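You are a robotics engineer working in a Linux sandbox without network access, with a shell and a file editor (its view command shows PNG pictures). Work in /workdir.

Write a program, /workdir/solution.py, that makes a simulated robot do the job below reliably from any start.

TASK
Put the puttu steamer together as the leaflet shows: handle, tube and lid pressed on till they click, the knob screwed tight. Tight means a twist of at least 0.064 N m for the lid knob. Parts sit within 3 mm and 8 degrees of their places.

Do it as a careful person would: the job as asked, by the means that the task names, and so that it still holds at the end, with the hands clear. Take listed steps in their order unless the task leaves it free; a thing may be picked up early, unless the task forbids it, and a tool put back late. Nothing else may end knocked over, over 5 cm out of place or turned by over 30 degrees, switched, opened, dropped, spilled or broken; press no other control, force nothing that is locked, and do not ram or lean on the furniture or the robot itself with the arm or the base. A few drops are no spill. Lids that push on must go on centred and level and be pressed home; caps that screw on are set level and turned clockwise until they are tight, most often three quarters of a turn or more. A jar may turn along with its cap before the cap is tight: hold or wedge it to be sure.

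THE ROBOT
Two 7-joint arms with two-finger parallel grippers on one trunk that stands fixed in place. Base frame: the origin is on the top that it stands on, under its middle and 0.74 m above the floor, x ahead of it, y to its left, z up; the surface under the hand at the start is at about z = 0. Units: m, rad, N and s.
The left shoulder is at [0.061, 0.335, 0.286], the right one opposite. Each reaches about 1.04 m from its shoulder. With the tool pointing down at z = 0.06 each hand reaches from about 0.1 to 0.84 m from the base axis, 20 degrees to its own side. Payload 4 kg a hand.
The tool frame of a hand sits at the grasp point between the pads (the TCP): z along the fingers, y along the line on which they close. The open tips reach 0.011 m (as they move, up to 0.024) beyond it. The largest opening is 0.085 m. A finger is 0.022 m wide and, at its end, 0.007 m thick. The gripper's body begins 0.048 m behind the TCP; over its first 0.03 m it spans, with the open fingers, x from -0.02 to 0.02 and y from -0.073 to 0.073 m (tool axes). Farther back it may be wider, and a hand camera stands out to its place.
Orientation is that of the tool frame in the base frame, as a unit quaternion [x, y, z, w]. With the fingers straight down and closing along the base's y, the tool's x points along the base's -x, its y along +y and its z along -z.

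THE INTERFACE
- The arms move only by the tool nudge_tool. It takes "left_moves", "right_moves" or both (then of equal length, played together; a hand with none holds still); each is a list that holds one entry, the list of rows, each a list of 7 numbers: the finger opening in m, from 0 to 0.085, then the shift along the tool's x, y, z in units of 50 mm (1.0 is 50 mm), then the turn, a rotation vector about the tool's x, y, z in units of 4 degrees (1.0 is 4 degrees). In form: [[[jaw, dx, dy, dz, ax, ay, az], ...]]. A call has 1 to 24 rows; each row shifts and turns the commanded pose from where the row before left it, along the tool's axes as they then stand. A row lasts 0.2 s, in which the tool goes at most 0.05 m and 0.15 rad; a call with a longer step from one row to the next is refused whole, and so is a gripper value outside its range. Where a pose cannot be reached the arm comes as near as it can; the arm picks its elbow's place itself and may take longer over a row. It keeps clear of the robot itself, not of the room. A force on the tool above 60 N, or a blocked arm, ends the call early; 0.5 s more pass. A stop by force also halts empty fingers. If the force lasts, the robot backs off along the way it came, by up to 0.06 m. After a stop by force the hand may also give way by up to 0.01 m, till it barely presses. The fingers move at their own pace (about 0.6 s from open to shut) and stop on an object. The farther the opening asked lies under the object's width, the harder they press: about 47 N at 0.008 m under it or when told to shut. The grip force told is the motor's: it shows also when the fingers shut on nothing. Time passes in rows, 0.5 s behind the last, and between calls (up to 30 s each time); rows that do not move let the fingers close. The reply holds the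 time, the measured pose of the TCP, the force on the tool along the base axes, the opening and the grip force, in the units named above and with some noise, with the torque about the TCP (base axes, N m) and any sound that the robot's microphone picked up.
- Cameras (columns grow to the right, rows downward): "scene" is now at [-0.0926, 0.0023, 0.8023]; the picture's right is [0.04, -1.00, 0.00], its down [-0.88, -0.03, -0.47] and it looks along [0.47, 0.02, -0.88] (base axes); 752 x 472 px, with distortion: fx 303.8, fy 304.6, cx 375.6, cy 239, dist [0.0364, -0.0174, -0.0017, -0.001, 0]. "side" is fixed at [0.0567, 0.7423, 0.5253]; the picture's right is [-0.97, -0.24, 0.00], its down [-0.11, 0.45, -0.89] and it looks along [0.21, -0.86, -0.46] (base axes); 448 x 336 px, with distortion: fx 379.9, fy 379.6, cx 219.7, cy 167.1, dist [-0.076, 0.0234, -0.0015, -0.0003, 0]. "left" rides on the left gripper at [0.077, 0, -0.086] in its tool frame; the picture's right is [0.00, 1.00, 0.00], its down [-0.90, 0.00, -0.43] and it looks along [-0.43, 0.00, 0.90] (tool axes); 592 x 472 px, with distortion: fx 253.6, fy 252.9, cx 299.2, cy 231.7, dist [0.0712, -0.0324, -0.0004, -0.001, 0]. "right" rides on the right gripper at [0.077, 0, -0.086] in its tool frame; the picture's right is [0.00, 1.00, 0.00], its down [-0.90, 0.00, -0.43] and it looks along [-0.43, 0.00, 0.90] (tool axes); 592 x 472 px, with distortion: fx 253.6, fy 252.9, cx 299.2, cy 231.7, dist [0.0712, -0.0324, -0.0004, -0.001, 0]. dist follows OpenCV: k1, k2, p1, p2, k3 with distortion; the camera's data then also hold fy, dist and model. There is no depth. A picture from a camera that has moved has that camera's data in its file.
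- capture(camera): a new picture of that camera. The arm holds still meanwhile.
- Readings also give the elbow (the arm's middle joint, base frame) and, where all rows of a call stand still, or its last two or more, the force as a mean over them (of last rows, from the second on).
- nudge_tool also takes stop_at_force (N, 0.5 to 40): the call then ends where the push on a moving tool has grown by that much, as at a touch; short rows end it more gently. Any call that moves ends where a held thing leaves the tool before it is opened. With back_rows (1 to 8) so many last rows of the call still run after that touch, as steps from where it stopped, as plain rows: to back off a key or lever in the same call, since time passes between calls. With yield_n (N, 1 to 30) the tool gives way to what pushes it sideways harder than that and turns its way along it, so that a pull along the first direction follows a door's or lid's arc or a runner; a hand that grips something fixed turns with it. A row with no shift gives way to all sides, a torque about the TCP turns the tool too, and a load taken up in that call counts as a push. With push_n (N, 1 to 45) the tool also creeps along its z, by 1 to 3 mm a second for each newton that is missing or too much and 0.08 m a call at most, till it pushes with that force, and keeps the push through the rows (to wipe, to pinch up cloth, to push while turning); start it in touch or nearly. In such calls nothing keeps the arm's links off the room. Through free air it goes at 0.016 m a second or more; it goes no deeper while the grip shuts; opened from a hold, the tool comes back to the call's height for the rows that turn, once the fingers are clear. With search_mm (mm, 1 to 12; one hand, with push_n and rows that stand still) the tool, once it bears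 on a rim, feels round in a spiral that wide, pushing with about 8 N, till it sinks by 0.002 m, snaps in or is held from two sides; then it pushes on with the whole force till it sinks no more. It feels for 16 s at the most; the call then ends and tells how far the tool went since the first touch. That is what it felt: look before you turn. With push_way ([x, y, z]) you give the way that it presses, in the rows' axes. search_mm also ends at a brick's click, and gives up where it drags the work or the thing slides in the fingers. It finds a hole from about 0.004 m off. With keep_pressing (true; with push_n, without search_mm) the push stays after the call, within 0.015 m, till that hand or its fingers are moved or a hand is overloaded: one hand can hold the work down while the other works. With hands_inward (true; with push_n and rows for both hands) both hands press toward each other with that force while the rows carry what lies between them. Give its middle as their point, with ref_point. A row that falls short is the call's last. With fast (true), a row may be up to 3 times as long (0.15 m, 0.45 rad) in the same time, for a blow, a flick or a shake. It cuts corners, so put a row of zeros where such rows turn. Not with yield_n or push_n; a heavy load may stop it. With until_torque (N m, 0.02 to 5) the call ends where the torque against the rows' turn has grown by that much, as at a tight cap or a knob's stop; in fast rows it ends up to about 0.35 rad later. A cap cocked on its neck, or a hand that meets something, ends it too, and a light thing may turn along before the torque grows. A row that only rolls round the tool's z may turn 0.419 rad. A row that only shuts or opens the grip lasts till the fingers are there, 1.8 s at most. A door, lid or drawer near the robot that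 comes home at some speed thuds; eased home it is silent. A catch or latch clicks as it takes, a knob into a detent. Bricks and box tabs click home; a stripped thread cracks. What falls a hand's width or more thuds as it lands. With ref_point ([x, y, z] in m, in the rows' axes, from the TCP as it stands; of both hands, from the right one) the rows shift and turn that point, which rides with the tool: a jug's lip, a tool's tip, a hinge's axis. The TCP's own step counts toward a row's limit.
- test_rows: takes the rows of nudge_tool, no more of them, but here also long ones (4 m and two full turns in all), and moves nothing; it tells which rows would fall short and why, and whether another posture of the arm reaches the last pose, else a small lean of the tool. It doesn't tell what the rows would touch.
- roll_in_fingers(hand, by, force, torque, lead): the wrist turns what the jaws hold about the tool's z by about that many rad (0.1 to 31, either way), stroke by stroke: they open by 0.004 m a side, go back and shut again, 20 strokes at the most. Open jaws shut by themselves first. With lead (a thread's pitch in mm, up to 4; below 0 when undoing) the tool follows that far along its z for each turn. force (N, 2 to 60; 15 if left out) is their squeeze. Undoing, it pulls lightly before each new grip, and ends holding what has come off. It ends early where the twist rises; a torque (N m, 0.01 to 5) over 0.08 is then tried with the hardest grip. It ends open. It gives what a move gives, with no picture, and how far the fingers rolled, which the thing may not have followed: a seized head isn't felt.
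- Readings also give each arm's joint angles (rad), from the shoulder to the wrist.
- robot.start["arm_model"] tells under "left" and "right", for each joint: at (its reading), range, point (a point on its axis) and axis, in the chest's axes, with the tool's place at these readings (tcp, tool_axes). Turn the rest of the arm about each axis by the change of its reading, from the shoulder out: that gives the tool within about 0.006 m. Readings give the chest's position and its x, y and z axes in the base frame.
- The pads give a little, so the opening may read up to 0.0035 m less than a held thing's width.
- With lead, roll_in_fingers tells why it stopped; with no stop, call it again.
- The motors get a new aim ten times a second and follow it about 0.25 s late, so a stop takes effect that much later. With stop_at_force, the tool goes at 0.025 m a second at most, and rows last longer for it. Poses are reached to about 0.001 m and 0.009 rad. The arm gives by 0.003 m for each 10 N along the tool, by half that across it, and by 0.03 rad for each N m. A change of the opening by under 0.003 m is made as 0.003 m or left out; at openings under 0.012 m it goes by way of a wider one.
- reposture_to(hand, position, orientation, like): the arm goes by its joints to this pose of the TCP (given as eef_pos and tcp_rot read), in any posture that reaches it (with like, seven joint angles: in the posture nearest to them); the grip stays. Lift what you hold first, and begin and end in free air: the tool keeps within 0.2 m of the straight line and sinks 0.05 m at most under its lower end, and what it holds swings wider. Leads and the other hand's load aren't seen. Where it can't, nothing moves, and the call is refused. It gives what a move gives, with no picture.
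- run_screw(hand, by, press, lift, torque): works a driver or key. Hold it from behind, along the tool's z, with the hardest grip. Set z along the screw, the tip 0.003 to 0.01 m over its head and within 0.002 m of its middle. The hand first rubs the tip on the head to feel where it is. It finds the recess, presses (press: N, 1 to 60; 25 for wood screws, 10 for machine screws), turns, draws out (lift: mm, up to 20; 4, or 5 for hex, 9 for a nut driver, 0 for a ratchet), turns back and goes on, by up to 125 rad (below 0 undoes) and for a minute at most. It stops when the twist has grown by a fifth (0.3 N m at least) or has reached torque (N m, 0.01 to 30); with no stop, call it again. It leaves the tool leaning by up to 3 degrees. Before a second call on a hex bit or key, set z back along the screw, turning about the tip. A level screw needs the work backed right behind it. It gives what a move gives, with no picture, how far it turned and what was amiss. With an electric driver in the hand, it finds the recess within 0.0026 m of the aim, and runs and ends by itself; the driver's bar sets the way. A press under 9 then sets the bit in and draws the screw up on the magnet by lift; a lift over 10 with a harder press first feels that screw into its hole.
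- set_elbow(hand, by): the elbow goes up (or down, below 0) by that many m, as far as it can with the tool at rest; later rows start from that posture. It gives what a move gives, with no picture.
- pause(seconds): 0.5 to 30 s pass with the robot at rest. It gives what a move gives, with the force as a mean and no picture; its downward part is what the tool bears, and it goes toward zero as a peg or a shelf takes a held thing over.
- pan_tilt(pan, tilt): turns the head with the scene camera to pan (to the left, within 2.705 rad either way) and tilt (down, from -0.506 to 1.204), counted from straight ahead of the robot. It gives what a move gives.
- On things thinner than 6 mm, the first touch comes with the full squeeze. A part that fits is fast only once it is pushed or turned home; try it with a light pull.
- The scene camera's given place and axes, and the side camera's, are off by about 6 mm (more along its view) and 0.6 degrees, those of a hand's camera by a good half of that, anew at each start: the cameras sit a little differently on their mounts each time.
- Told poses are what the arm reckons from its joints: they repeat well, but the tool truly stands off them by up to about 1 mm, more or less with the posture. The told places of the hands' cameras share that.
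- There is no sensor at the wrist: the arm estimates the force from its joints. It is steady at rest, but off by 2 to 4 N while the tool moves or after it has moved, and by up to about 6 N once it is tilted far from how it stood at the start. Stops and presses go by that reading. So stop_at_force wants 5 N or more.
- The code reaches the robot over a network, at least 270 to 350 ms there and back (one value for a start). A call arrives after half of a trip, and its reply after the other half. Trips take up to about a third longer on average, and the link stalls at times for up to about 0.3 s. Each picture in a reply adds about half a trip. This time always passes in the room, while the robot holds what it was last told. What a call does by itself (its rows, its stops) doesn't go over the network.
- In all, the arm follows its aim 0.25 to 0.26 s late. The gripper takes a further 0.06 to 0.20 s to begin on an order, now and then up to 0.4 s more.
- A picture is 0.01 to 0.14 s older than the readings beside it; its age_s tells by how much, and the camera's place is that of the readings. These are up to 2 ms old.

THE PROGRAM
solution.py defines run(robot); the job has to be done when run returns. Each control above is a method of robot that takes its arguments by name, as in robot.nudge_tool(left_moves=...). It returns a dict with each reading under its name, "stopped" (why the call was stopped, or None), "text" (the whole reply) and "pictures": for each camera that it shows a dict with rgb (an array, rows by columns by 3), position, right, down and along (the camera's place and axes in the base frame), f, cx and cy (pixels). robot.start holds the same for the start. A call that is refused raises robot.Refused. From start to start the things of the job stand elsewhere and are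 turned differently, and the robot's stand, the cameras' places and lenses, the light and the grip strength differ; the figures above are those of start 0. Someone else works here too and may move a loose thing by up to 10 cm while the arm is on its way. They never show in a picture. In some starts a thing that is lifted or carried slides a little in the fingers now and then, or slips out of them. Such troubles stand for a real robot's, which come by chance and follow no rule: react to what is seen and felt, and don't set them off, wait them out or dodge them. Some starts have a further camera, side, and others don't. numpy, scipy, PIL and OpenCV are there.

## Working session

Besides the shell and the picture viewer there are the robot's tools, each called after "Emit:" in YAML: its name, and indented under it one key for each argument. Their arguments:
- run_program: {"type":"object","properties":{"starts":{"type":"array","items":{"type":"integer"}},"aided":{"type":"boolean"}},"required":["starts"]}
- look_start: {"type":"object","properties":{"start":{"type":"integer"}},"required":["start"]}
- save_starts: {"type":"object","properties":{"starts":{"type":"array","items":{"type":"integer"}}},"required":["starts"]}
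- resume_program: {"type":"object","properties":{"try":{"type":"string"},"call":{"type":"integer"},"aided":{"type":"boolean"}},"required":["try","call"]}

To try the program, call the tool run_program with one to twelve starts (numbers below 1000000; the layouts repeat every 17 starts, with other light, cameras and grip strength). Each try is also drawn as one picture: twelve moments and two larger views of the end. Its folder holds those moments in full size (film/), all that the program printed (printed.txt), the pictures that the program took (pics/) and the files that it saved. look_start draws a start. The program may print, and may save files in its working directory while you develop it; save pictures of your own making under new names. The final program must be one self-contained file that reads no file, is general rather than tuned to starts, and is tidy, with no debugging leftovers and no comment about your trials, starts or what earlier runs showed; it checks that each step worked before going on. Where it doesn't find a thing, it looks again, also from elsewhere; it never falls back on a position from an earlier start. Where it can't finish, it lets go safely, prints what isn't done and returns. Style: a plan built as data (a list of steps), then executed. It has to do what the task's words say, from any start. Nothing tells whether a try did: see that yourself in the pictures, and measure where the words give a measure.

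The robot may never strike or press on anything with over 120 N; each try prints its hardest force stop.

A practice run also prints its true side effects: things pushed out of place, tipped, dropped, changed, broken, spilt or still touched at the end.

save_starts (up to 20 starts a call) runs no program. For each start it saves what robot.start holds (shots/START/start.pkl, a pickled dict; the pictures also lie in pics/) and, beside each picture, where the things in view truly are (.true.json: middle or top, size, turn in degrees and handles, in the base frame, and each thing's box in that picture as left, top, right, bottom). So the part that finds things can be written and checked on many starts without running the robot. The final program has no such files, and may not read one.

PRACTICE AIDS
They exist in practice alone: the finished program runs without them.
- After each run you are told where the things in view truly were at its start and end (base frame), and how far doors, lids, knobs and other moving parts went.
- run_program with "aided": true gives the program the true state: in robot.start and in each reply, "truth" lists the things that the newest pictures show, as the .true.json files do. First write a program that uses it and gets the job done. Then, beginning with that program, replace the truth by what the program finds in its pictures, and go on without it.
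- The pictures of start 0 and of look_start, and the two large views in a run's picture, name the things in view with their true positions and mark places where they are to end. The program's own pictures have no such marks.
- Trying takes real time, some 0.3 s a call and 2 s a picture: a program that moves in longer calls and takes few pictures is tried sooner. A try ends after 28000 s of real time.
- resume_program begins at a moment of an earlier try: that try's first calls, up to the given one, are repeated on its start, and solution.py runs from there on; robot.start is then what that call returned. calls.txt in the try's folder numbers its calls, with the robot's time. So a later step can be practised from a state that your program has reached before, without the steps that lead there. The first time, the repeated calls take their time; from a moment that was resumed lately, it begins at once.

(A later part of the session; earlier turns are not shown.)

View /tmp/m.png

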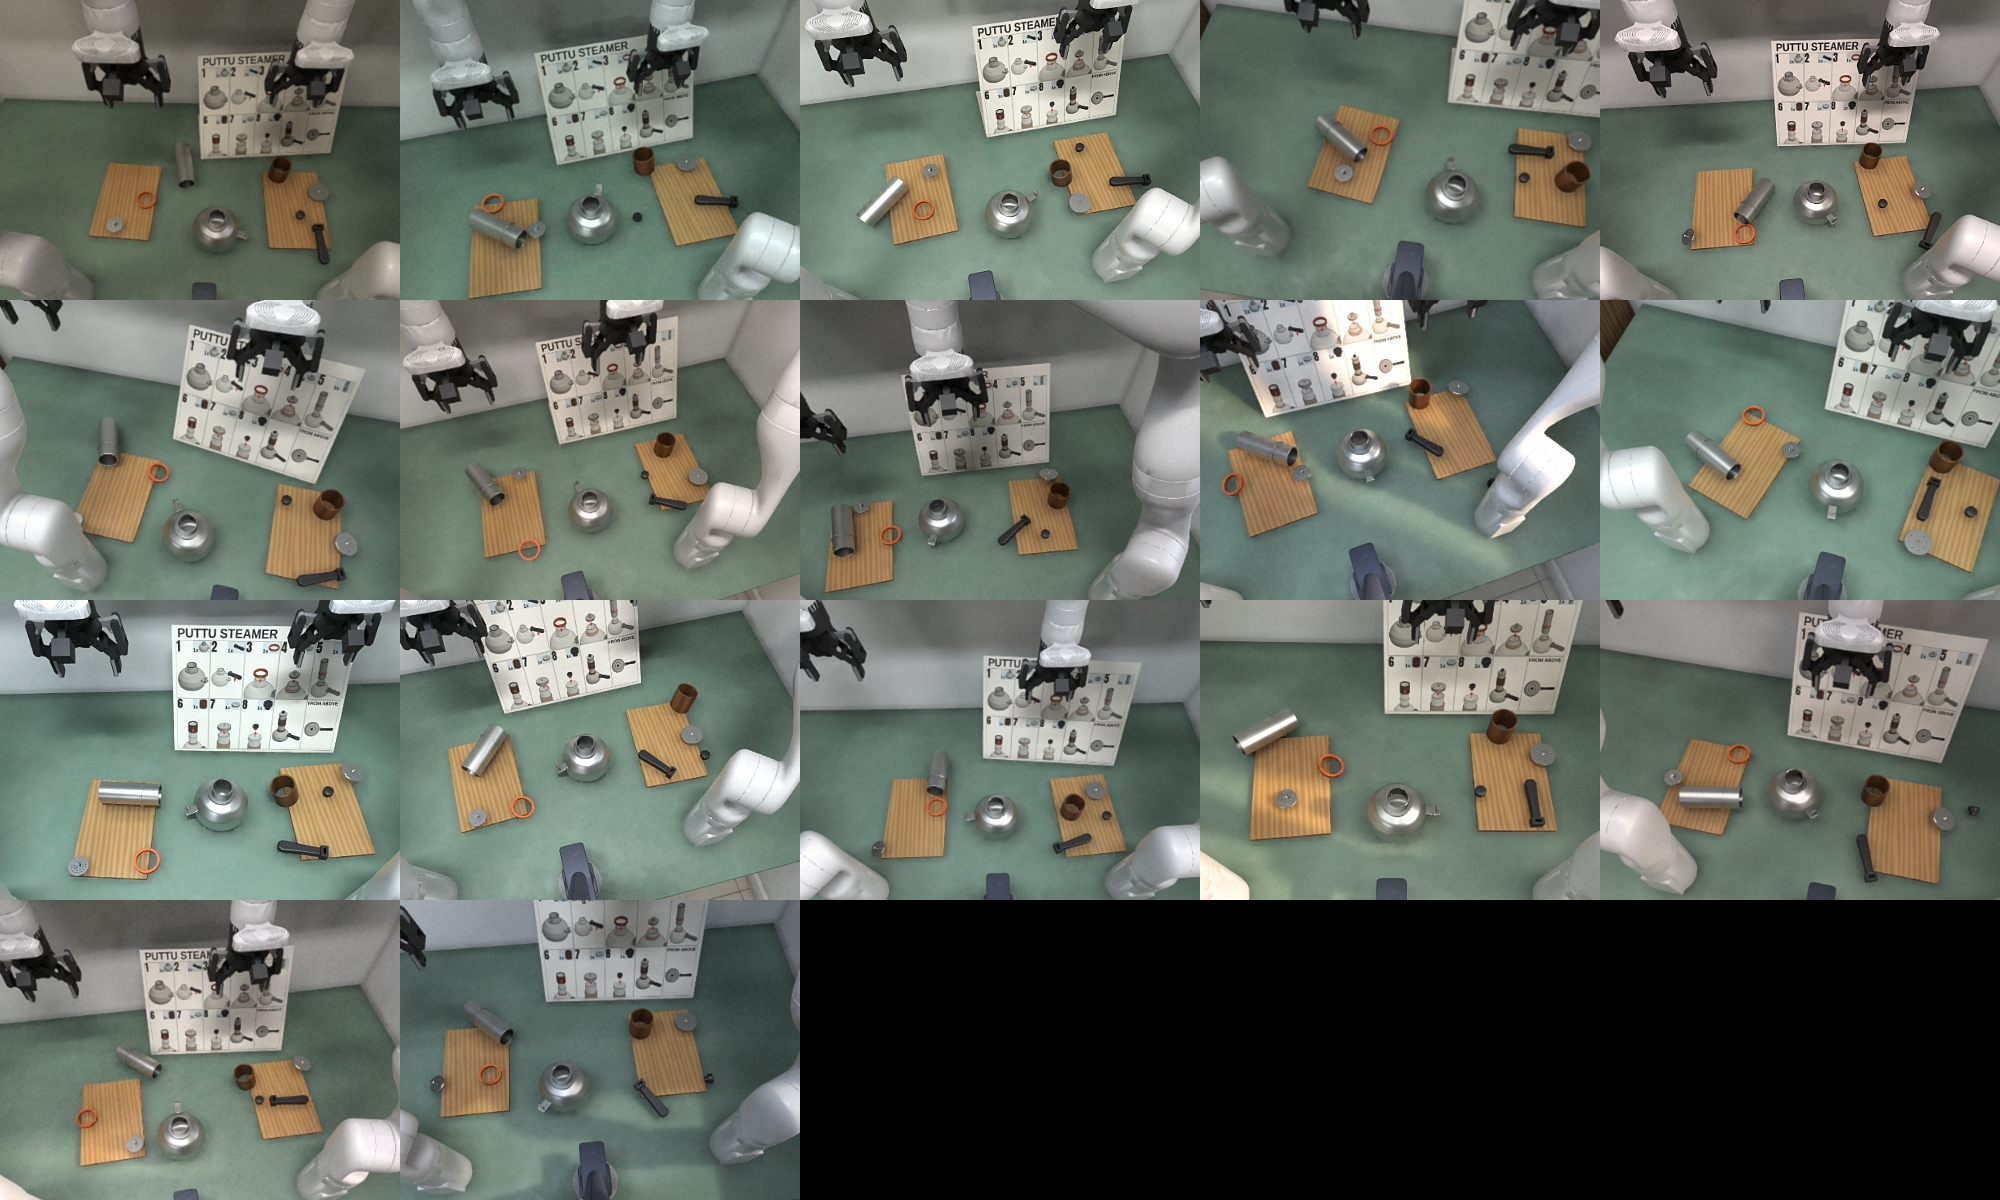

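```bash
mkdir -p /workdir/dev && cd /workdir && cat > dev/lib0.py <<'EOF'
import numpy as np, pickle, time
from scipy.spatial.transform import Rotation as Rot
from PIL import Image
DOWN = np.diag([-1.,1.,-1.])
def Rz(a): return Rot.from_euler('z',a,degrees=True).as_matrix()
def Ry(a): return Rot.from_euler('y',a,degrees=True).as_matrix()
def Rx(a): return Rot.from_euler('x',a,degrees=True).as_matrix()
CAMP=np.array([0.077,0,-0.086]); CAMA=np.array([-0.43,0,0.903])
class Bot:
    def __init__(s,robot):
        s.r=robot; s.last=robot.start; s.jaw={'left':.085,'right':.085}; s.n=0
    def pose(s,h):
        return np.array(s.last[h+'_eef_pos']), Rot.from_quat(s.last[h+'_tcp_rot']).as_matrix()
    def rows(s,h,way,jaw=None,step=0.04,turn=0.13):
        p,R=s.pose(h); out=[]
        jaw=s.jaw[h] if jaw is None else jaw
        for p1,R1 in way:
            p1=np.array(p1,float); rv=Rot.from_matrix(R.T@R1).as_rotvec()
            n=int(max(1,np.ceil(np.linalg.norm(p1-p)/step),np.ceil(np.linalg.norm(rv)/turn)))
            d=(p1-p)/n
            for i in range(n):
                out.append([jaw,*(R.T@d/0.05),*np.degrees(rv/n)/4]); R=R@Rot.from_rotvec(rv/n).as_matrix()
            p=p1
        return [[float(x) for x in r] for r in out]
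    def go(s,h,p,R,jaw=None,step=0.04,turn=0.13,**kw):
        rows=s.rows(h,[(p,R)],jaw,step,turn)
        if jaw is not None: s.jaw[h]=jaw
        for i in range(0,len(rows),24):
            s.last=s.r.nudge_tool(**{h+'_moves':[rows[i:i+24]]},**kw)
            if s.last['stopped']: break
        q,Q=s.pose(h)
        print(h,'go',np.round(p,4),'err',np.round((q-p)*1000,1),round(np.degrees(Rot.from_matrix(Q.T@R).magnitude()),2),s.last['stopped'],'F',s.last[h+'_ft_force'],'w',s.last[h+'_gripper_width'],'t',s.last['time_s'], list(s.last.get('pictures',{})))
        return s.last
    def shot(s,cam,name):
        r=s.r.capture(camera=cam); p=r['pictures'][cam]
        Image.fromarray(p['rgb']).save(f'{name}.png'); pickle.dump(r,open(f'{name}.pkl','wb'))
        return r
    def look(s,h,target,R,dist):
        p=np.array(target)-R@CAMA*dist-R@CAMP
        return s.go(h,p,R)
EOF
cat dev/lib0.py > solution.py; cat >> solution.py <<'EOF'
def run(robot):
    print(dir(robot))
    b=Bot(robot)
    R=Ry(-35)@DOWN
    b.go('left',[0.3,0.3,0.35],DOWN)
    b.go('right',[0.35,-0.18,0.33],DOWN)
    print(b.last['text'])
    k=0
    for z,x in ((0.21,0.615),(0.11,0.565)):
        for y in (-0.04,-0.13,-0.22,-0.31):
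            b.look('right',[x,y,z],R,0.17)
            r=b.shot('right',f'leaf{k}'); k+=1
    print(r['text'], list(r))
EOF
```

```text
(no output)
```

Emit:
run_program:
  starts: [0]
  aided: true

```text
start 0: the program ran to its end; ended at 23 s after 18 calls; force stops 0; side effects: none; picture: runs/002_start0/film.png
truly, at the start (base frame, m): puttu pot middle [0.234, -0.038, 0.056], turned -108.0 degrees; gasket ring middle [0.334, 0.18, 0.015], turned 72.0 degrees; steam disc middle [0.249, 0.257, 0.023], turned -41.0 degrees; wooden grip sleeve middle [0.435, -0.218, 0.039], turned 47.0 degrees; puttu tube middle [0.453, 0.073, 0.028], turned -77.0 degrees; tube lid middle [0.373, -0.331, 0.021], turned 37.0 degrees; lid knob middle [0.293, -0.267, 0.021], turned -111.0 degrees; pot handle middle [0.21, -0.313, 0.021], turned -178.0 degrees; puttu steamer leaflet middle [0.609, -0.179, 0.133], turned -85.0 degrees; parts board middle [0.324, -0.257, 0.005], turned -89.0 degrees; parts board middle [0.338, 0.238, 0.005], turned -93.0 degrees
truly, at the end (base frame, m): puttu pot middle [0.234, -0.038, 0.056], turned -108.0 degrees; gasket ring middle [0.334, 0.18, 0.015], turned 72.0 degrees; steam disc middle [0.249, 0.257, 0.023], turned -41.0 degrees; wooden grip sleeve middle [0.435, -0.218, 0.039], turned 47.0 degrees; puttu tube middle [0.453, 0.073, 0.028], turned -77.0 degrees; tube lid middle [0.373, -0.331, 0.021], turned 37.0 degrees; lid knob middle [0.293, -0.267, 0.021], turned -111.0 degrees; pot handle middle [0.21, -0.313, 0.021], turned -178.0 degrees; puttu steamer leaflet middle [0.609, -0.179, 0.133], turned -85.0 degrees; parts board middle [0.324, -0.257, 0.005], turned -89.0 degrees; parts board middle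 [0.338, 0.238, 0.005], turned -93.0 degrees
['Refused', '__class__', '__copy__', '__deepcopy__', '__delattr__', '__dict__', '__dir__', '__doc__', '__eq__', '__firstlineno__', '__format__', '__ge__', '__getattr__', '__getattribute__', '__getstate__', '__gt__', '__hash__', '__init__', '__init_subclass__', '__le__', '__lt__', '__module__', '__ne__', '__new__', '__reduce__', '__reduce_ex__', '__repr__', '__setattr__', '__sizeof__', '__static_attributes__', '__str__', '__subclasshook__', '__weakref__', '_answer', '_n', 'start']
left go [0.3  0.3  0.35] err [-0.6 -0.7 -0.2] 0.16 None F [0.2, -0.8, 0.2] w 0.0853 t 1.9 []
right go [ 0.35 -0.18  0.33] err [-0.6 -0.7  0. ] 0.23 None F [1.8, -1.8, -0.6] w 0.0853 t 3.1 []
time_s: 3.1
left_eef_pos: [0.2994, 0.2994, 0.3497]
left_tcp_rot: [0.0, 1.0, 0.0, -0.001]
left_ft_force: [0.1, -0.8, 0.0]
left_torque: [0.07, 0.05, 0.05]
left_gripper_width: 0.0853
left_finger_force: 0.1
left_joint angles: [-0.089, -0.164, -0.169, 1.866, -0.028, 1.44, 3.067]
left_elbow: [-0.01, 0.3289, 0.7011]
right_eef_pos: [0.3494, -0.1807, 0.33]
right_tcp_rot: [0.0, 1.0, 0.0, 0.002]
right_ft_force: [1.8, -1.8, -0.6]
right_torque: [0.37, 0.26, 0.04]
right_gripper_width: 0.0853
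right_finger_force: 0.2
right_joint angles: [-0.328, 0.093, -0.871, 1.723, 0.077, 1.354, 2.587]
right_elbow: [0.0901, -0.348, 0.7051]
right joints allow a turn about the tool's z of: [5.585, -1.571]
chest position: [0.0, -0.0, 0.2858]
chest axes: [[1.0, 0.0, 0.0], [0.0, 1.0, 0.0], [0.0, 0.0, 1.0]]
head pan, tilt: [0.035, 1.077]
right go [ 0.5795 -0.04    0.2675] err [ 0.5  0.9 -1.9] 0.71 None F [2.9, -0.6, 0.0] w 0.0853 t 5.5 []
right go [ 0.5795 -0.13    0.2675] err [ 0.  -1.3  1.1] 0.3 None F [3.4, 0.4, 0.5] w 0.0853 t 7.7 []
right go [ 0.5795 -0.22    0.2675] err [-0.6  0.2  0.1] 0.42 None F [3.7, 0.5, -0.5] w 0.0853 t 9.8 []
right go [ 0.5795 -0.31    0.2675] err [ 0.5 -0.3  0.1] 0.41 None F [2.5, -1.7, -0.4] w 0.0853 t 11.9 []
right go [ 0.5295 -0.04    0.1675] err [ 0.7  0.4 -1. ] 0.34 None F [3.2, -0.4, 0.1] w 0.0853 t 15.0 []
right go [ 0.5295 -0.13    0.1675] err [ 0.1 -0.1  0.7] 0.34 None F [4.1, 0.3, 0.7] w 0.0853 t 17.1 []
right go [ 0.5295 -0.22    0.1675] err [ 0.7  0.7 -0.8] 0.23 None F [2.8, 0.1, -0.2] w 0.0853 t 20.0 []
right go [ 0.5295 -0.31    0.1675] err [-1.2  0.2  0.6] 0.36 None F [4.8, -0.8, -0.5] w 0.0853 t 22.1 []
taken ['stopped', 'text', 'taken', 'truth', 'pictures']
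```

```bash
cd /workdir; ls -R runs/002_start0; cat runs/002_start0/calls.txt | cut -c1-200 | head; python3 -c "
from PIL import Image
import glob
d='runs/002_start0/'
for a in range(2):
  W=Image.new('RGB',(592*4,472))
  for i in range(4):
    f=glob.glob(d+f'**/leaf{a*4+i}.png',recursive=True)[0]
    W.paste(Image.open(f).rotate(180),(i*592,0))
  W.save(f'/tmp/m{a}.png')
"
```

```text
runs/002_start0:
calls.txt
film
film.png
leaf0.pkl
leaf0.png
leaf1.pkl
leaf1.png
leaf2.pkl
leaf2.png
leaf3.pkl
leaf3.png
leaf4.pkl
leaf4.png
leaf5.pkl
leaf5.png
leaf6.pkl
leaf6.png
leaf7.pkl
leaf7.png
pics
printed.txt
solution.py

runs/002_start0/film:
00_0s.png
01_0s.png
02_5s.png
03_5s.png
04_12s.png
05_12s.png
06_17s.png
07_17s.png
08_22s.png
09_22s.png
10_23s.png
11_23s.png

runs/002_start0/pics:
000_left.json
000_left.png
000_right.json
000_right.png
000_scene.json
000_scene.png
000_side.json
000_side.png
005_right.json
005_right.png
007_right.json
007_right.png
009_right.json
009_right.png
012_right.json
012_right.png
014_right.json
014_right.png
017_right.json
017_right.png
019_right.json
019_right.png
021_right.json
021_right.png
1 1.9 s nudge_tool
2 3.1 s nudge_tool
3 5.5 s nudge_tool
4 5.8 s capture
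5 7.7 s nudge_tool
6 8.0 s capture
7 9.8 s nudge_tool
8 10.1 s capture
9 11.9 s nudge_tool
10 12.2 s capture
```

View /tmp/m0.png

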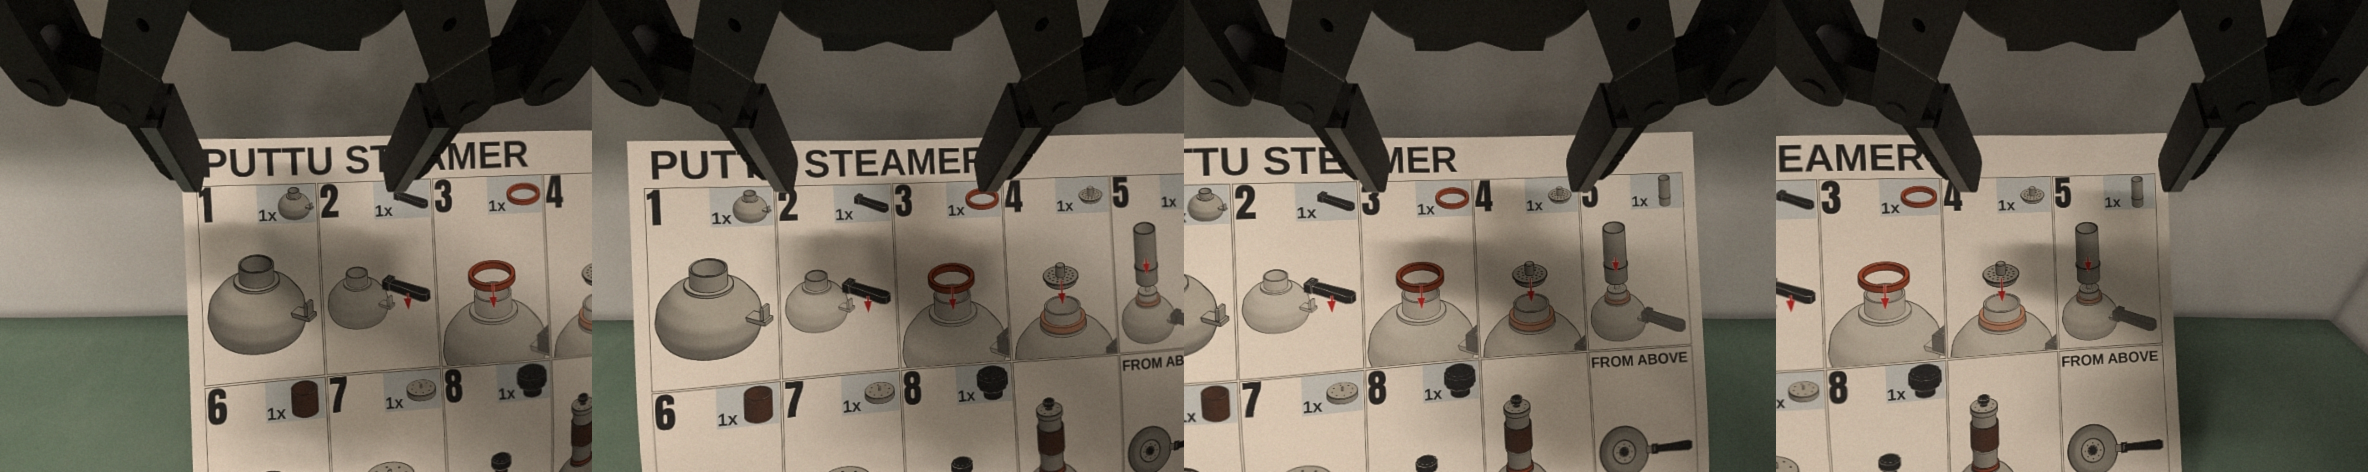

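View /tmp/m1.png

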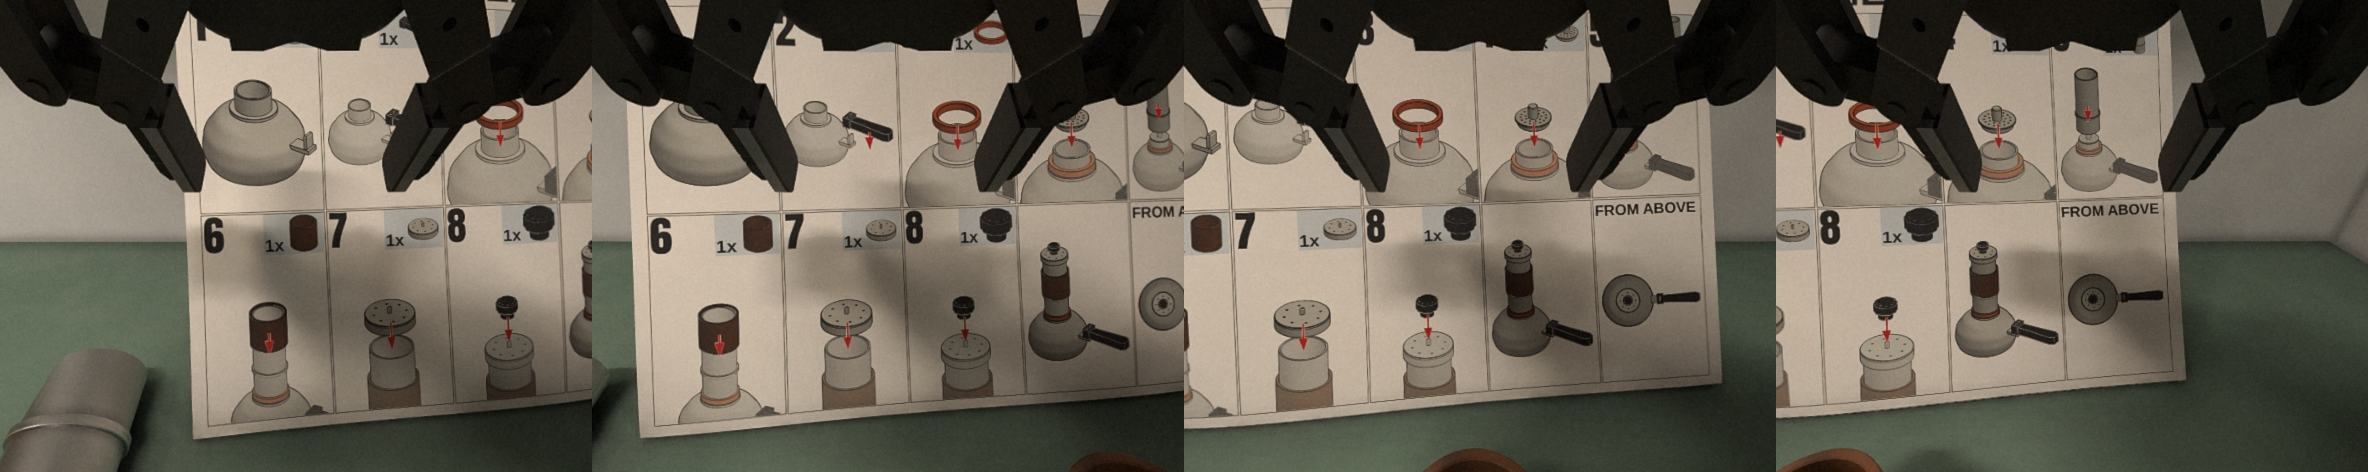

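```bash
cd /workdir; python3 -c "
from PIL import Image
d='runs/002_start0/'
a=Image.open(d+'leaf1.png').rotate(180).crop((40,170,592,380)).resize((552*3,210*3),Image.LANCZOS)
b=Image.open(d+'leaf6.png').rotate(180).crop((0,200,552,420)).resize((552*3,220*3),Image.LANCZOS)
W=Image.new('RGB',(552*3,1290));W.paste(a,(0,0));W.paste(b,(0,630));W.save('/tmp/m.png')
"
cat dev/lib0.py > solution.py; cat >> solution.py <<'EOF'
def run(robot):
    b=Bot(robot)
    T={}
    for t in robot.start['truth'] if isinstance(robot.start['truth'],list) else robot.start['truth']['things']: T[t['name']]=np.array(t['centre'])
    print(robot.start['truth'])
    def views(h,name,c,specs):
        for k,(yaw,pitch,dist) in enumerate(specs):
            R=Rz(yaw)@Ry(pitch)@DOWN
            p=np.array(c)-R@CAMA*dist-R@CAMP
            q,Q=b.pose(h)
            b.go(h,[q[0],q[1],max(q[2],0.17)],Q)
            b.go(h,[p[0],p[1],max(p[2],0.17)],R)
            b.go(h,p,R)
            b.shot(h,f'{name}{k}')
    b.go('left',[0.3,0.35,0.3],DOWN)
    b.go('right',[0.3,-0.25,0.3],DOWN)
    pot=T['puttu pot']; u=Rz(-108)@[1,0,0]
    ax=pot-u*0.0115
    views('right','potn',ax+[0,0,0.05],[(0,25,0.15),(90,25,0.15),(72,-15,0.17)])
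    views('right','potb',ax+u*0.08+[0,0,0.02],[(72,25,0.15),(72,-20,0.15),(0,-15,0.15),(140,-15,0.15)])
    views('right','handle',T['pot handle'],[(0,25,0.15),(90,25,0.15),(90,-10,0.15),(0,-10,0.16)])
    views('right','knob',T['lid knob'],[(0,25,0.14),(0,-10,0.15),(90,-10,0.15)])
    views('right','lid',T['tube lid'],[(0,25,0.14),(0,-10,0.15),(90,-10,0.15)])
    views('right','sleeve',T['wooden grip sleeve'],[(0,25,0.17),(90,-10,0.19)])
    b.go('right',[0.3,-0.3,0.3],DOWN)
    views('left','ring',T['gasket ring'],[(0,25,0.14),(0,-10,0.15),(-90,-10,0.15)])
    views('left','disc',T['steam disc'],[(0,25,0.14),(0,-10,0.15),(-90,-10,0.15)])
    views('left','tube',T['puttu tube'],[(0,25,0.18),(-90,25,0.18),(0,-15,0.2),(-90,-10,0.2)])
EOF
```

```text
(no output)
```

View /tmp/m.png

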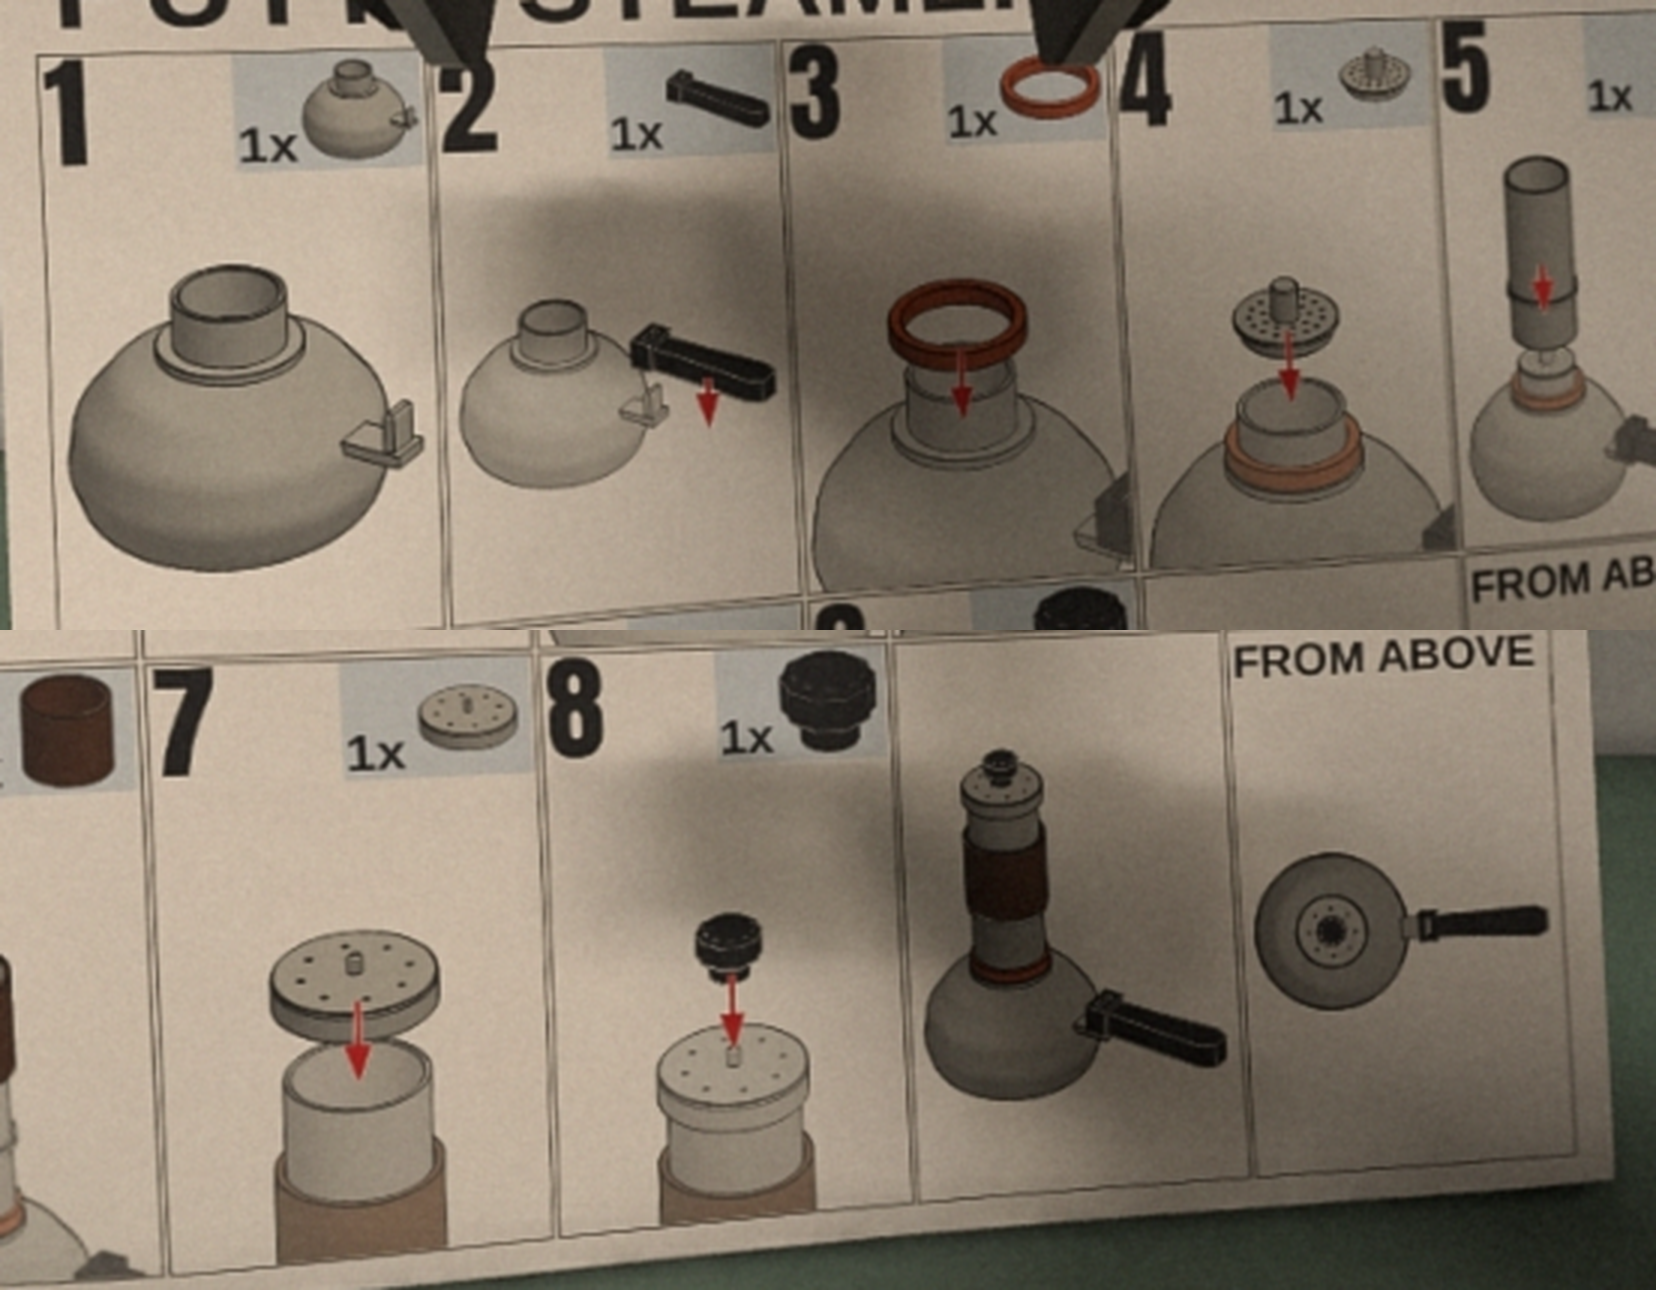

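Emit:
run_program:
  starts: [0]
  aided: true

```text
start 0: the program ran to its end; ended at 196 s after 119 calls; force stops 0; side effects: none; picture: runs/003_start0/film.png
truly, at the start (base frame, m): puttu pot middle [0.234, -0.038, 0.056], turned -108.0 degrees; gasket ring middle [0.334, 0.18, 0.015], turned 72.0 degrees; steam disc middle [0.249, 0.257, 0.023], turned -41.0 degrees; wooden grip sleeve middle [0.435, -0.218, 0.039], turned 47.0 degrees; puttu tube middle [0.453, 0.073, 0.028], turned -77.0 degrees; tube lid middle [0.373, -0.331, 0.021], turned 37.0 degrees; lid knob middle [0.293, -0.267, 0.021], turned -111.0 degrees; pot handle middle [0.21, -0.313, 0.021], turned -178.0 degrees; puttu steamer leaflet middle [0.609, -0.179, 0.133], turned -85.0 degrees; parts board middle [0.324, -0.257, 0.005], turned -89.0 degrees; parts board middle [0.338, 0.238, 0.005], turned -93.0 degrees
truly, at the end (base frame, m): puttu pot middle [0.234, -0.038, 0.056], turned -108.0 degrees; gasket ring middle [0.334, 0.18, 0.015], turned 72.0 degrees; steam disc middle [0.249, 0.257, 0.023], turned -41.0 degrees; wooden grip sleeve middle [0.435, -0.218, 0.039], turned 47.0 degrees; puttu tube middle [0.453, 0.073, 0.028], turned -77.0 degrees; tube lid middle [0.373, -0.331, 0.021], turned 37.0 degrees; lid knob middle [0.293, -0.267, 0.021], turned -111.0 degrees; pot handle middle [0.21, -0.313, 0.021], turned -178.0 degrees; parts board middle [0.338, 0.238, 0.005], turned -93.0 degrees; parts board middle [0.324, -0.257, 0.005], turned -89.0 degrees; puttu steamer leaflet middle [0.609, -0.179, 0.133], turned -85.0 degrees
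0.2  0.  -0.1] 0.29 None F [-0.5, 1.4, 0.3] w 0.0853 t 139.5 []
left go [0.3375 0.18   0.17  ] err [-0.4 -0.2  0.4] 0.23 None F [-0.7, -0.2, -1.2] w 0.0853 t 141.5 []
left go [0.334  0.1763 0.17  ] err [ 1.1  0.  -0.5] 0.19 None F [-0.2, 0.9, -0.9] w 0.0853 t 145.4 []
left go [0.334  0.1763 0.0659] err [-0.8  0.4  0.2] 0.26 None F [-0.4, -0.9, 0.0] w 0.0853 t 147.0 []
left go [0.3332 0.1767 0.17  ] err [0.4 0.1 0.7] 0.16 None F [-1.4, 0.0, -0.7] w 0.0853 t 149.1 []
left go [0.2813 0.257  0.17  ] err [-0.  -0.4 -0.4] 0.17 None F [-1.0, -2.0, -2.1] w 0.0853 t 152.5 []
left go [0.2813 0.257  0.0525] err [-0.  -0.5 -0.1] 0.29 None F [-0.3, -1.3, -1.9] w 0.0853 t 154.7 []
left go [0.2813 0.2565 0.17  ] err [0.2 0.1 0.5] 0.16 None F [0.7, -0.6, -0.8] w 0.0853 t 156.9 []
left go [0.2527 0.257  0.17  ] err [0.5 1.  0.3] 0.27 None F [0.2, 0.6, -0.7] w 0.0853 t 158.8 []
left go [0.2527 0.257  0.0739] err [ 1.2  0.3 79.8] 0.44 None F [-0.3, 0.8, -0.3] w 0.0853 t 160.0 []
left go [0.2539 0.2573 0.17  ] err [-0.4 -0.6  0.2] 0.11 None F [-1.5, 1.4, -1.7] w 0.0853 t 161.9 []
left go [0.249  0.2533 0.17  ] err [ 0.8  0.4 -0.5] 0.26 None F [-0.6, -0.9, -0.9] w 0.0853 t 165.3 []
left go [0.249  0.2533 0.0739] err [ 1.4 -0.2 42.8] 0.31 None F [-0.7, 1.4, -0.9] w 0.0853 t 167.4 []
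left go [0.2504 0.2531 0.17  ] err [-0.6  0.1  0.4] 0.11 None F [0.4, -0.9, -0.2] w 0.0853 t 169.3 []
left go [0.485 0.073 0.17 ] err [-0.1 -0.1 -0.1] 0.36 None F [-1.1, -1.3, -0.7] w 0.0853 t 172.8 []
left go [0.485  0.073  0.0975] err [-0.3 -0.6  0.5] 0.18 None F [-0.4, -2.0, 0.0] w 0.0853 t 174.1 []
left go [0.4847 0.0724 0.17  ] err [ 0.5  0.1 -1.2] 0.11 None F [-1.3, -1.7, -1.7] w 0.0853 t 176.7 []
left go [0.453 0.041 0.17 ] err [ 1.   4.9 -0.1] 10.74 None F [-1.7, 0.0, -1.0] w 0.0853 t 179.9 []
left go [0.453  0.041  0.0975] err [-0.6  3.4 47.5] 7.3 None F [-1.4, -0.3, -0.6] w 0.0853 t 180.9 []
left go [0.4524 0.0444 0.17  ] err [ -1.7   0.2 -13.3] 0.42 None F [-2.5, -0.9, -0.2] w 0.0853 t 182.5 []
left go [0.4198 0.073  0.17  ] err [-0.1  0.2  0.2] 0.31 None F [-0.7, 0.7, 0.4] w 0.0853 t 185.9 []
left go [0.4198 0.073  0.117 ] err [-0.   0.2 -0.3] 0.46 None F [-0.4, 1.2, 0.9] w 0.0853 t 187.2 []
left go [0.4198 0.0732 0.17  ] err [0.2 0.5 0.4] 0.2 None F [-0.6, 0.8, -1.6] w 0.0853 t 189.1 []
left go [0.453  0.0983 0.17  ] err [-0.5 -0.5 -0.3] 0.31 None F [-0.3, 0.1, -0.9] w 0.0853 t 193.7 []
left go [0.453  0.0983 0.1196] err [-0.5  1.3 17.2] 0.29 None F [0.2, -0.3, 0.9] w 0.0853 t 194.9 []
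```

```bash
cd /workdir; cat runs/003_start0/printed.txt | cut -c1-260 | awk 'NR>1' | head -70; cat > dev/mont.py <<'EOF'
import sys
from PIL import Image, ImageDraw
def mont(files,out='/tmp/m.png',cols=3,crop=None,scale=1):
    ims=[Image.open(f).convert('RGB') for f in files]
    if crop: ims=[m.crop(crop) for m in ims]
    if scale!=1: ims=[m.resize((int(m.width*scale),int(m.height*scale)),Image.BICUBIC) for m in ims]
    w=max(m.width for m in ims);h=max(m.height for m in ims)
    W=Image.new('RGB',(w*cols,h*((len(ims)+cols-1)//cols)))
    for i,(m,f) in enumerate(zip(ims,files)):
        ImageDraw.Draw(m).text((3,3),'/'.join(f.split('/')[-2:]),fill=(255,255,0)); W.paste(m,((i%cols)*w,(i//cols)*h))
    W.save(out)
if __name__=='__main__':
    import argparse
    a=argparse.ArgumentParser();a.add_argument('f',nargs='+');a.add_argument('-o',default='/tmp/m.png');a.add_argument('-c',type=int,default=3);a.add_argument('--crop');a.add_argument('-s',type=float,default=1)
    a=a.parse_args();mont(a.f,a.o,a.c,tuple(map(int,a.crop.split(','))) if a.crop else None,a.s)
EOF
cd runs/003_start0; python3 ../../dev/mont.py pot*.png handle*.png -c 4 --crop 170,110,430,340 -s 2 -o /tmp/m0.png;  python3 ../../dev/mont.py knob*.png lid*.png sleeve*.png disc*.png ring0.png -c 4 --crop 200,130,400,320 -s 2.5 -o /tmp/m1.png
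```

```text
left go [0.3  0.35 0.3 ] err [-0.6 -0.4  0.2] 0.16 None F [-0.9, 1.0, 0.8] w 0.0853 t 2.6 []
right go [ 0.3  -0.25  0.3 ] err [-0.1 -0.4  0.3] 0.16 None F [0.7, 0.0, -0.3] w 0.0853 t 4.4 []
right go [ 0.2999 -0.2504  0.3003] err [0.5 0.3 0.1] 0.16 None F [0.7, 0.0, -0.3] w 0.0853 t 5.4 []
right go [ 0.2698 -0.0271  0.17  ] err [-0.2  0.3  0.5] 0.27 None F [0.2, -1.2, -0.2] w 0.0853 t 8.4 []
right go [ 0.2698 -0.0271  0.1455] err [-0.2 -0.9 -0.3] 0.52 None F [-0.3, -0.5, -0.3] w 0.0853 t 9.6 []
right go [ 0.2696 -0.028   0.17  ] err [-0.4  1.3 -0.6] 0.16 None F [-0.5, -2.5, -0.5] w 0.0853 t 12.0 []
right go [0.2376 0.0052 0.17  ] err [0.3 0.1 0.5] 0.43 None F [0.6, -1.7, 1.5] w 0.0853 t 15.4 []
right go [0.2376 0.0052 0.1455] err [ 0.4 -1.  -0.7] 0.46 None F [0.8, -1.8, 2.3] w 0.0853 t 16.4 []
right go [0.238  0.0042 0.17  ] err [0.3 0.5 1.3] 0.25 None F [0.9, -1.7, 1.3] w 0.0853 t 18.1 []
right go [ 0.2333 -0.0401  0.1722] err [-0.7 -0.3 -0.3] 0.23 None F [3.4, 0.4, -1.2] w 0.0853 t 20.3 []
right go [ 0.2333 -0.0401  0.1722] err [ 0.4  0.8 -0.5] 0.23 None F [1.6, -0.1, -2.2] w 0.0853 t 21.3 []
right go [ 0.2337 -0.0393  0.1717] err [ 0.1 -0.1  0. ] 0.0 None F [1.7, -0.2, -2.2] w 0.0853 t 23.0 []
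right go [ 0.2228 -0.0725  0.17  ] err [-0.4 -0.8  0.4] 0.35 None F [0.9, -1.5, 1.2] w 0.0853 t 25.2 []
right go [ 0.2228 -0.0725  0.1155] err [ 0.5 -0.4  0.2] 0.21 None F [-0.5, -1.5, 1.4] w 0.0853 t 26.6 []
right go [ 0.2233 -0.0729  0.17  ] err [0.2 1.  0.6] 0.16 None F [0.4, -1.2, 0.5] w 0.0853 t 28.5 []
right go [ 0.2112 -0.1081  0.17  ] err [-0.3 -0.3 -0.8] 0.39 None F [3.1, 0.0, -1.0] w 0.0853 t 30.7 []
right go [ 0.2112 -0.1081  0.1267] err [ 0.4  0.6 27.4] 0.45 None F [2.0, -0.9, -2.2] w 0.0853 t 31.8 []
right go [ 0.2116 -0.1075  0.17  ] err [ 0.  -0.1  0.6] 0.0 None F [1.2, -1.1, -1.7] w 0.0853 t 33.5 []
right go [ 0.2121 -0.1031  0.17  ] err [ 0.4  0.7 -1. ] 0.13 None F [1.8, -0.4, 0.4] w 0.0853 t 36.4 []
right go [ 0.2121 -0.1031  0.127 ] err [-0.4 -0.7  0.5] 0.24 None F [2.2, -0.5, 1.0] w 0.0853 t 37.8 []
right go [ 0.2117 -0.1038  0.17  ] err [ 0.1  0.1 -0.2] 0.11 None F [2.2, -0.6, 0.3] w 0.0853 t 39.6 []
right go [ 0.2134 -0.1036  0.17  ] err [ 0.   0.5 -0.1] 0.28 None F [0.9, -0.8, -0.3] w 0.0853 t 44.6 []
right go [ 0.2134 -0.1036  0.127 ] err [ 0.4 -0.8 -0.6] 0.16 None F [0.8, -1.5, 0.0] w 0.0853 t 45.8 []
right go [ 0.2138 -0.1044  0.17  ] err [-0.8  0.4  1.6] 0.16 None F [1.0, -1.0, -1.9] w 0.0853 t 47.7 []
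right go [ 0.2422 -0.313   0.17  ] err [ 0.7  0.2 -0.2] 0.26 None F [-0.3, -0.3, 0.0] w 0.0853 t 52.5 []
right go [ 0.2422 -0.313   0.0605] err [ 0.1 -0.2 -0.1] 0.24 None F [0.2, -1.0, 0.1] w 0.0853 t 54.0 []
right go [ 0.2423 -0.3132  0.17  ] err [-0.1 -0.4  0.7] 0.26 None F [-0.2, -1.4, 0.0] w 0.0853 t 56.0 []
right go [ 0.21   -0.2808  0.17  ] err [ 0.1  0.2 -0.8] 0.41 None F [1.6, -1.0, 1.8] w 0.0853 t 59.4 []
right go [ 0.21   -0.2808  0.0605] err [-1.2 -0.   0.5] 0.27 None F [0.7, -0.9, 1.1] w 0.0853 t 61.1 []
right go [ 0.2088 -0.2808  0.17  ] err [ 0.4 -0.3  0.3] 0.34 None F [1.3, -1.6, 0.5] w 0.0853 t 63.1 []
right go [ 0.21   -0.3093  0.17  ] err [ 0.   0.4 -0.1] 0.45 None F [1.5, -0.5, -0.4] w 0.0853 t 65.4 []
right go [ 0.21   -0.3093  0.0719] err [-0.4  1.8 93.9] 0.28 stopped in row 1 (right hand): the arm was blocked (forearm on something outside); the commanded pose is now the measured one F [1.7, 0.1, -0.5] w 0.0853 t 66.5 []
right go [ 0.2096 -0.3075  0.17  ] err [0.3 0.3 0.4] 0.08 None F [1.2, -0.2, -1.0] w 0.0853 t 68.2 []
right go [ 0.2079 -0.313   0.17  ] err [1.2 8.9 0.3] 88.14 stopped in row 2 (right hand): the arm was blocked (forearm on something outside); the commanded pose is now the measured one F [1.8, 0.4, -1.0] w 0.0853 t 69.4 []
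right go [ 0.2079 -0.313   0.08  ] err [-1.6 13.5 89.7] 88.95 stopped in row 1 (right hand): the arm was blocked (forearm on something outside); the commanded pose is now the measured one F [1.6, -0.5, -1.3] w 0.0853 t 71.2 []
right go [ 0.2063 -0.2995  0.17  ] err [ 0.1 -0.1 -0.3] 0.16 None F [1.5, -0.6, -1.3] w 0.0853 t 72.9 []
right go [ 0.3253 -0.267   0.17  ] err [0.3 0.4 0.1] 0.4 None F [0.2, -2.0, -0.4] w 0.0853 t 76.4 []
right go [ 0.3253 -0.267   0.0505] err [-1.2  0.4  0.9] 0.35 None F [0.9, -0.1, -0.2] w 0.0853 t 78.0 []
right go [ 0.3241 -0.2666  0.17  ] err [0.5 0.2 0.4] 0.3 None F [0.0, -0.3, -0.1] w 0.0853 t 80.1 []
right go [ 0.2967 -0.267   0.17  ] err [-0.2 -0.1 -0.7] 0.53 None F [1.7, -0.9, -0.9] w 0.0853 t 81.9 []
right go [ 0.2967 -0.267   0.0719] err [ 2.   1.  33.8] 0.65 None F [1.6, 0.5, -0.6] w 0.0853 t 84.0 []
right go [ 0.2987 -0.266   0.17  ] err [ 0.3 -0.5 -0.4] 0.11 None F [2.0, -1.7, -1.3] w 0.0853 t 86.0 []
right go [ 0.293  -0.2633  0.17  ] err [0.3 0.9 0.2] 0.32 None F [0.7, -0.4, -0.6] w 0.0853 t 89.4 []
right go [ 0.293  -0.2633  0.0719] err [-0.3 -0.1  0.7] 0.18 None F [0.9, -0.3, 0.2] w 0.0853 t 90.8 []
right go [ 0.2927 -0.2634  0.17  ] err [-0.7  0.1 -0.1] 0.26 None F [1.2, 0.0, -1.2] w 0.0853 t 92.9 []
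right go [ 0.4053 -0.331   0.17  ] err [ 0.5 -0.9 -0.2] 0.33 None F [0.5, -2.1, -0.6] w 0.0853 t 96.3 []
right go [ 0.4053 -0.331   0.0505] err [-0.3  0.1 -0.1] 0.33 None F [-0.8, -1.1, 1.1] w 0.0853 t 97.9 []
right go [ 0.405  -0.3309  0.17  ] err [-0.1  0.   0.8] 0.25 None F [-0.2, -1.3, 0.2] w 0.0853 t 100.0 []
right go [ 0.3767 -0.331   0.17  ] err [-0.  -0.6 -0.5] 0.41 None F [2.4, -1.0, 0.2] w 0.0853 t 101.8 []
right go [ 0.3767 -0.331   0.0719] err [-0.4  1.3 -0.2] 0.41 None F [1.0, -0.6, -0.5] w 0.0853 t 103.3 []
right go [ 0.3763 -0.3297  0.17  ] err [-0.1 -0.2  0.6] 0.16 None F [2.0, 0.7, 0.1] w 0.0853 t 105.4 []
right go [ 0.373  -0.3273  0.17  ] err [ 3.9 -2.4  1.6] 76.26 stopped in row 4 (right hand): the arm was blocked (upper arm on something outside); the commanded pose is now the measured one F [1.6, 0.1, 0.1] w 0.0853 t 107.8 []
right go [ 0.373  -0.3273  0.0719] err [ 5.6 -5.5 87.9] 63.89 stopped in row 4 (right hand): the arm was blocked (upper arm on something outside); the commanded pose is now the measured one F [1.8, 0.2, 0.4] w 0.0853 t 109.5 []
right go [ 0.3786 -0.3328  0.17  ] err [-0.1  0.1 -0.2] 0.0 None F [1.5, -0.9, 0.2] w 0.0853 t 111.2 []
right go [ 0.4671 -0.218   0.17  ] err [-0.1 -0.8  0.9] 0.17 None F [-0.9, -0.5, -0.7] w 0.0853 t 114.0 []
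right go [ 0.4671 -0.218   0.0985] err [ 0.4  0.  -0.3] 0.18 None F [0.0, -0.1, 0.2] w 0.0853 t 115.2 []
right go [ 0.4675 -0.218   0.17  ] err [-0.4  0.1 -0.8] 0.11 None F [-0.3, -0.7, -0.3] w 0.0853 t 117.8 []
right go [ 0.435  -0.2375  0.17  ] err [ 2.2  2.2 -0.6] 7.45 None F [1.0, -0.7, 0.0] w 0.0853 t 121.3 []
right go [ 0.435  -0.2375  0.1225] err [-0.2  3.3 42.8] 6.86 None F [1.8, -1.5, -0.6] w 0.0853 t 122.3 []
right go [ 0.3 -0.3  0.3] err [ 1.5 -0.6  0.8] 0.43 None F [2.2, -0.3, -0.2] w 0.0853 t 126.1 []
left go [0.2996 0.3494 0.3005] err [-0.1  0.   0. ] 0.0 None F [-0.5, -0.4, -0.4] w 0.0853 t 127.2 []
left go [0.3663 0.18   0.17  ] err [0.6 0.9 0.3] 0.17 None F [-0.1, -1.2, -1.4] w 0.0853 t 131.2 []
left go [0.3663 0.18   0.0445] err [-0.8 -0.3 -0.1] 0.18 None F [0.4, -0.2, -0.8] w 0.0853 t 132.8 []
left go [0.3655 0.1797 0.17  ] err [ 0.6  0.4 -1. ] 0.11 None F [-0.1, -2.1, -1.2] w 0.0853 t 135.8 []
left go [0.3377 0.18   0.17  ] err [-0.9  0.3 -0.1] 0.4 None F [0.8, -0.1, -0.1] w 0.0853 t 137.9 []
left go [0.3377 0.18   0.0659] err [-0.2  0.  -0.1] 0.29 None F [-0.5, 1.4, 0.3] w 0.0853 t 139.5 []
left go [0.3375 0.18   0.17  ] err [-0.4 -0.2  0.4] 0.23 None F [-0.7, -0.2, -1.2] w 0.0853 t 141.5 []
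left go [0.334  0.1763 0.17  ] err [ 1.1  0.  -0.5] 0.19 None F [-0.2, 0.9, -0.9] w 0.0853 t 145.4 []
left go [0.334  0.1763 0.0659] err [-0.8  0.4  0.2] 0.26 None F [-0.4, -0.9, 0.0] w 0.0853 t 147.0 []
left go [0.3332 0.1767 0.17  ] err [0.4 0.1 0.7] 0.16 None F [-1.4, 0.0, -0.7] w 0.0853 t 149.1 []
```

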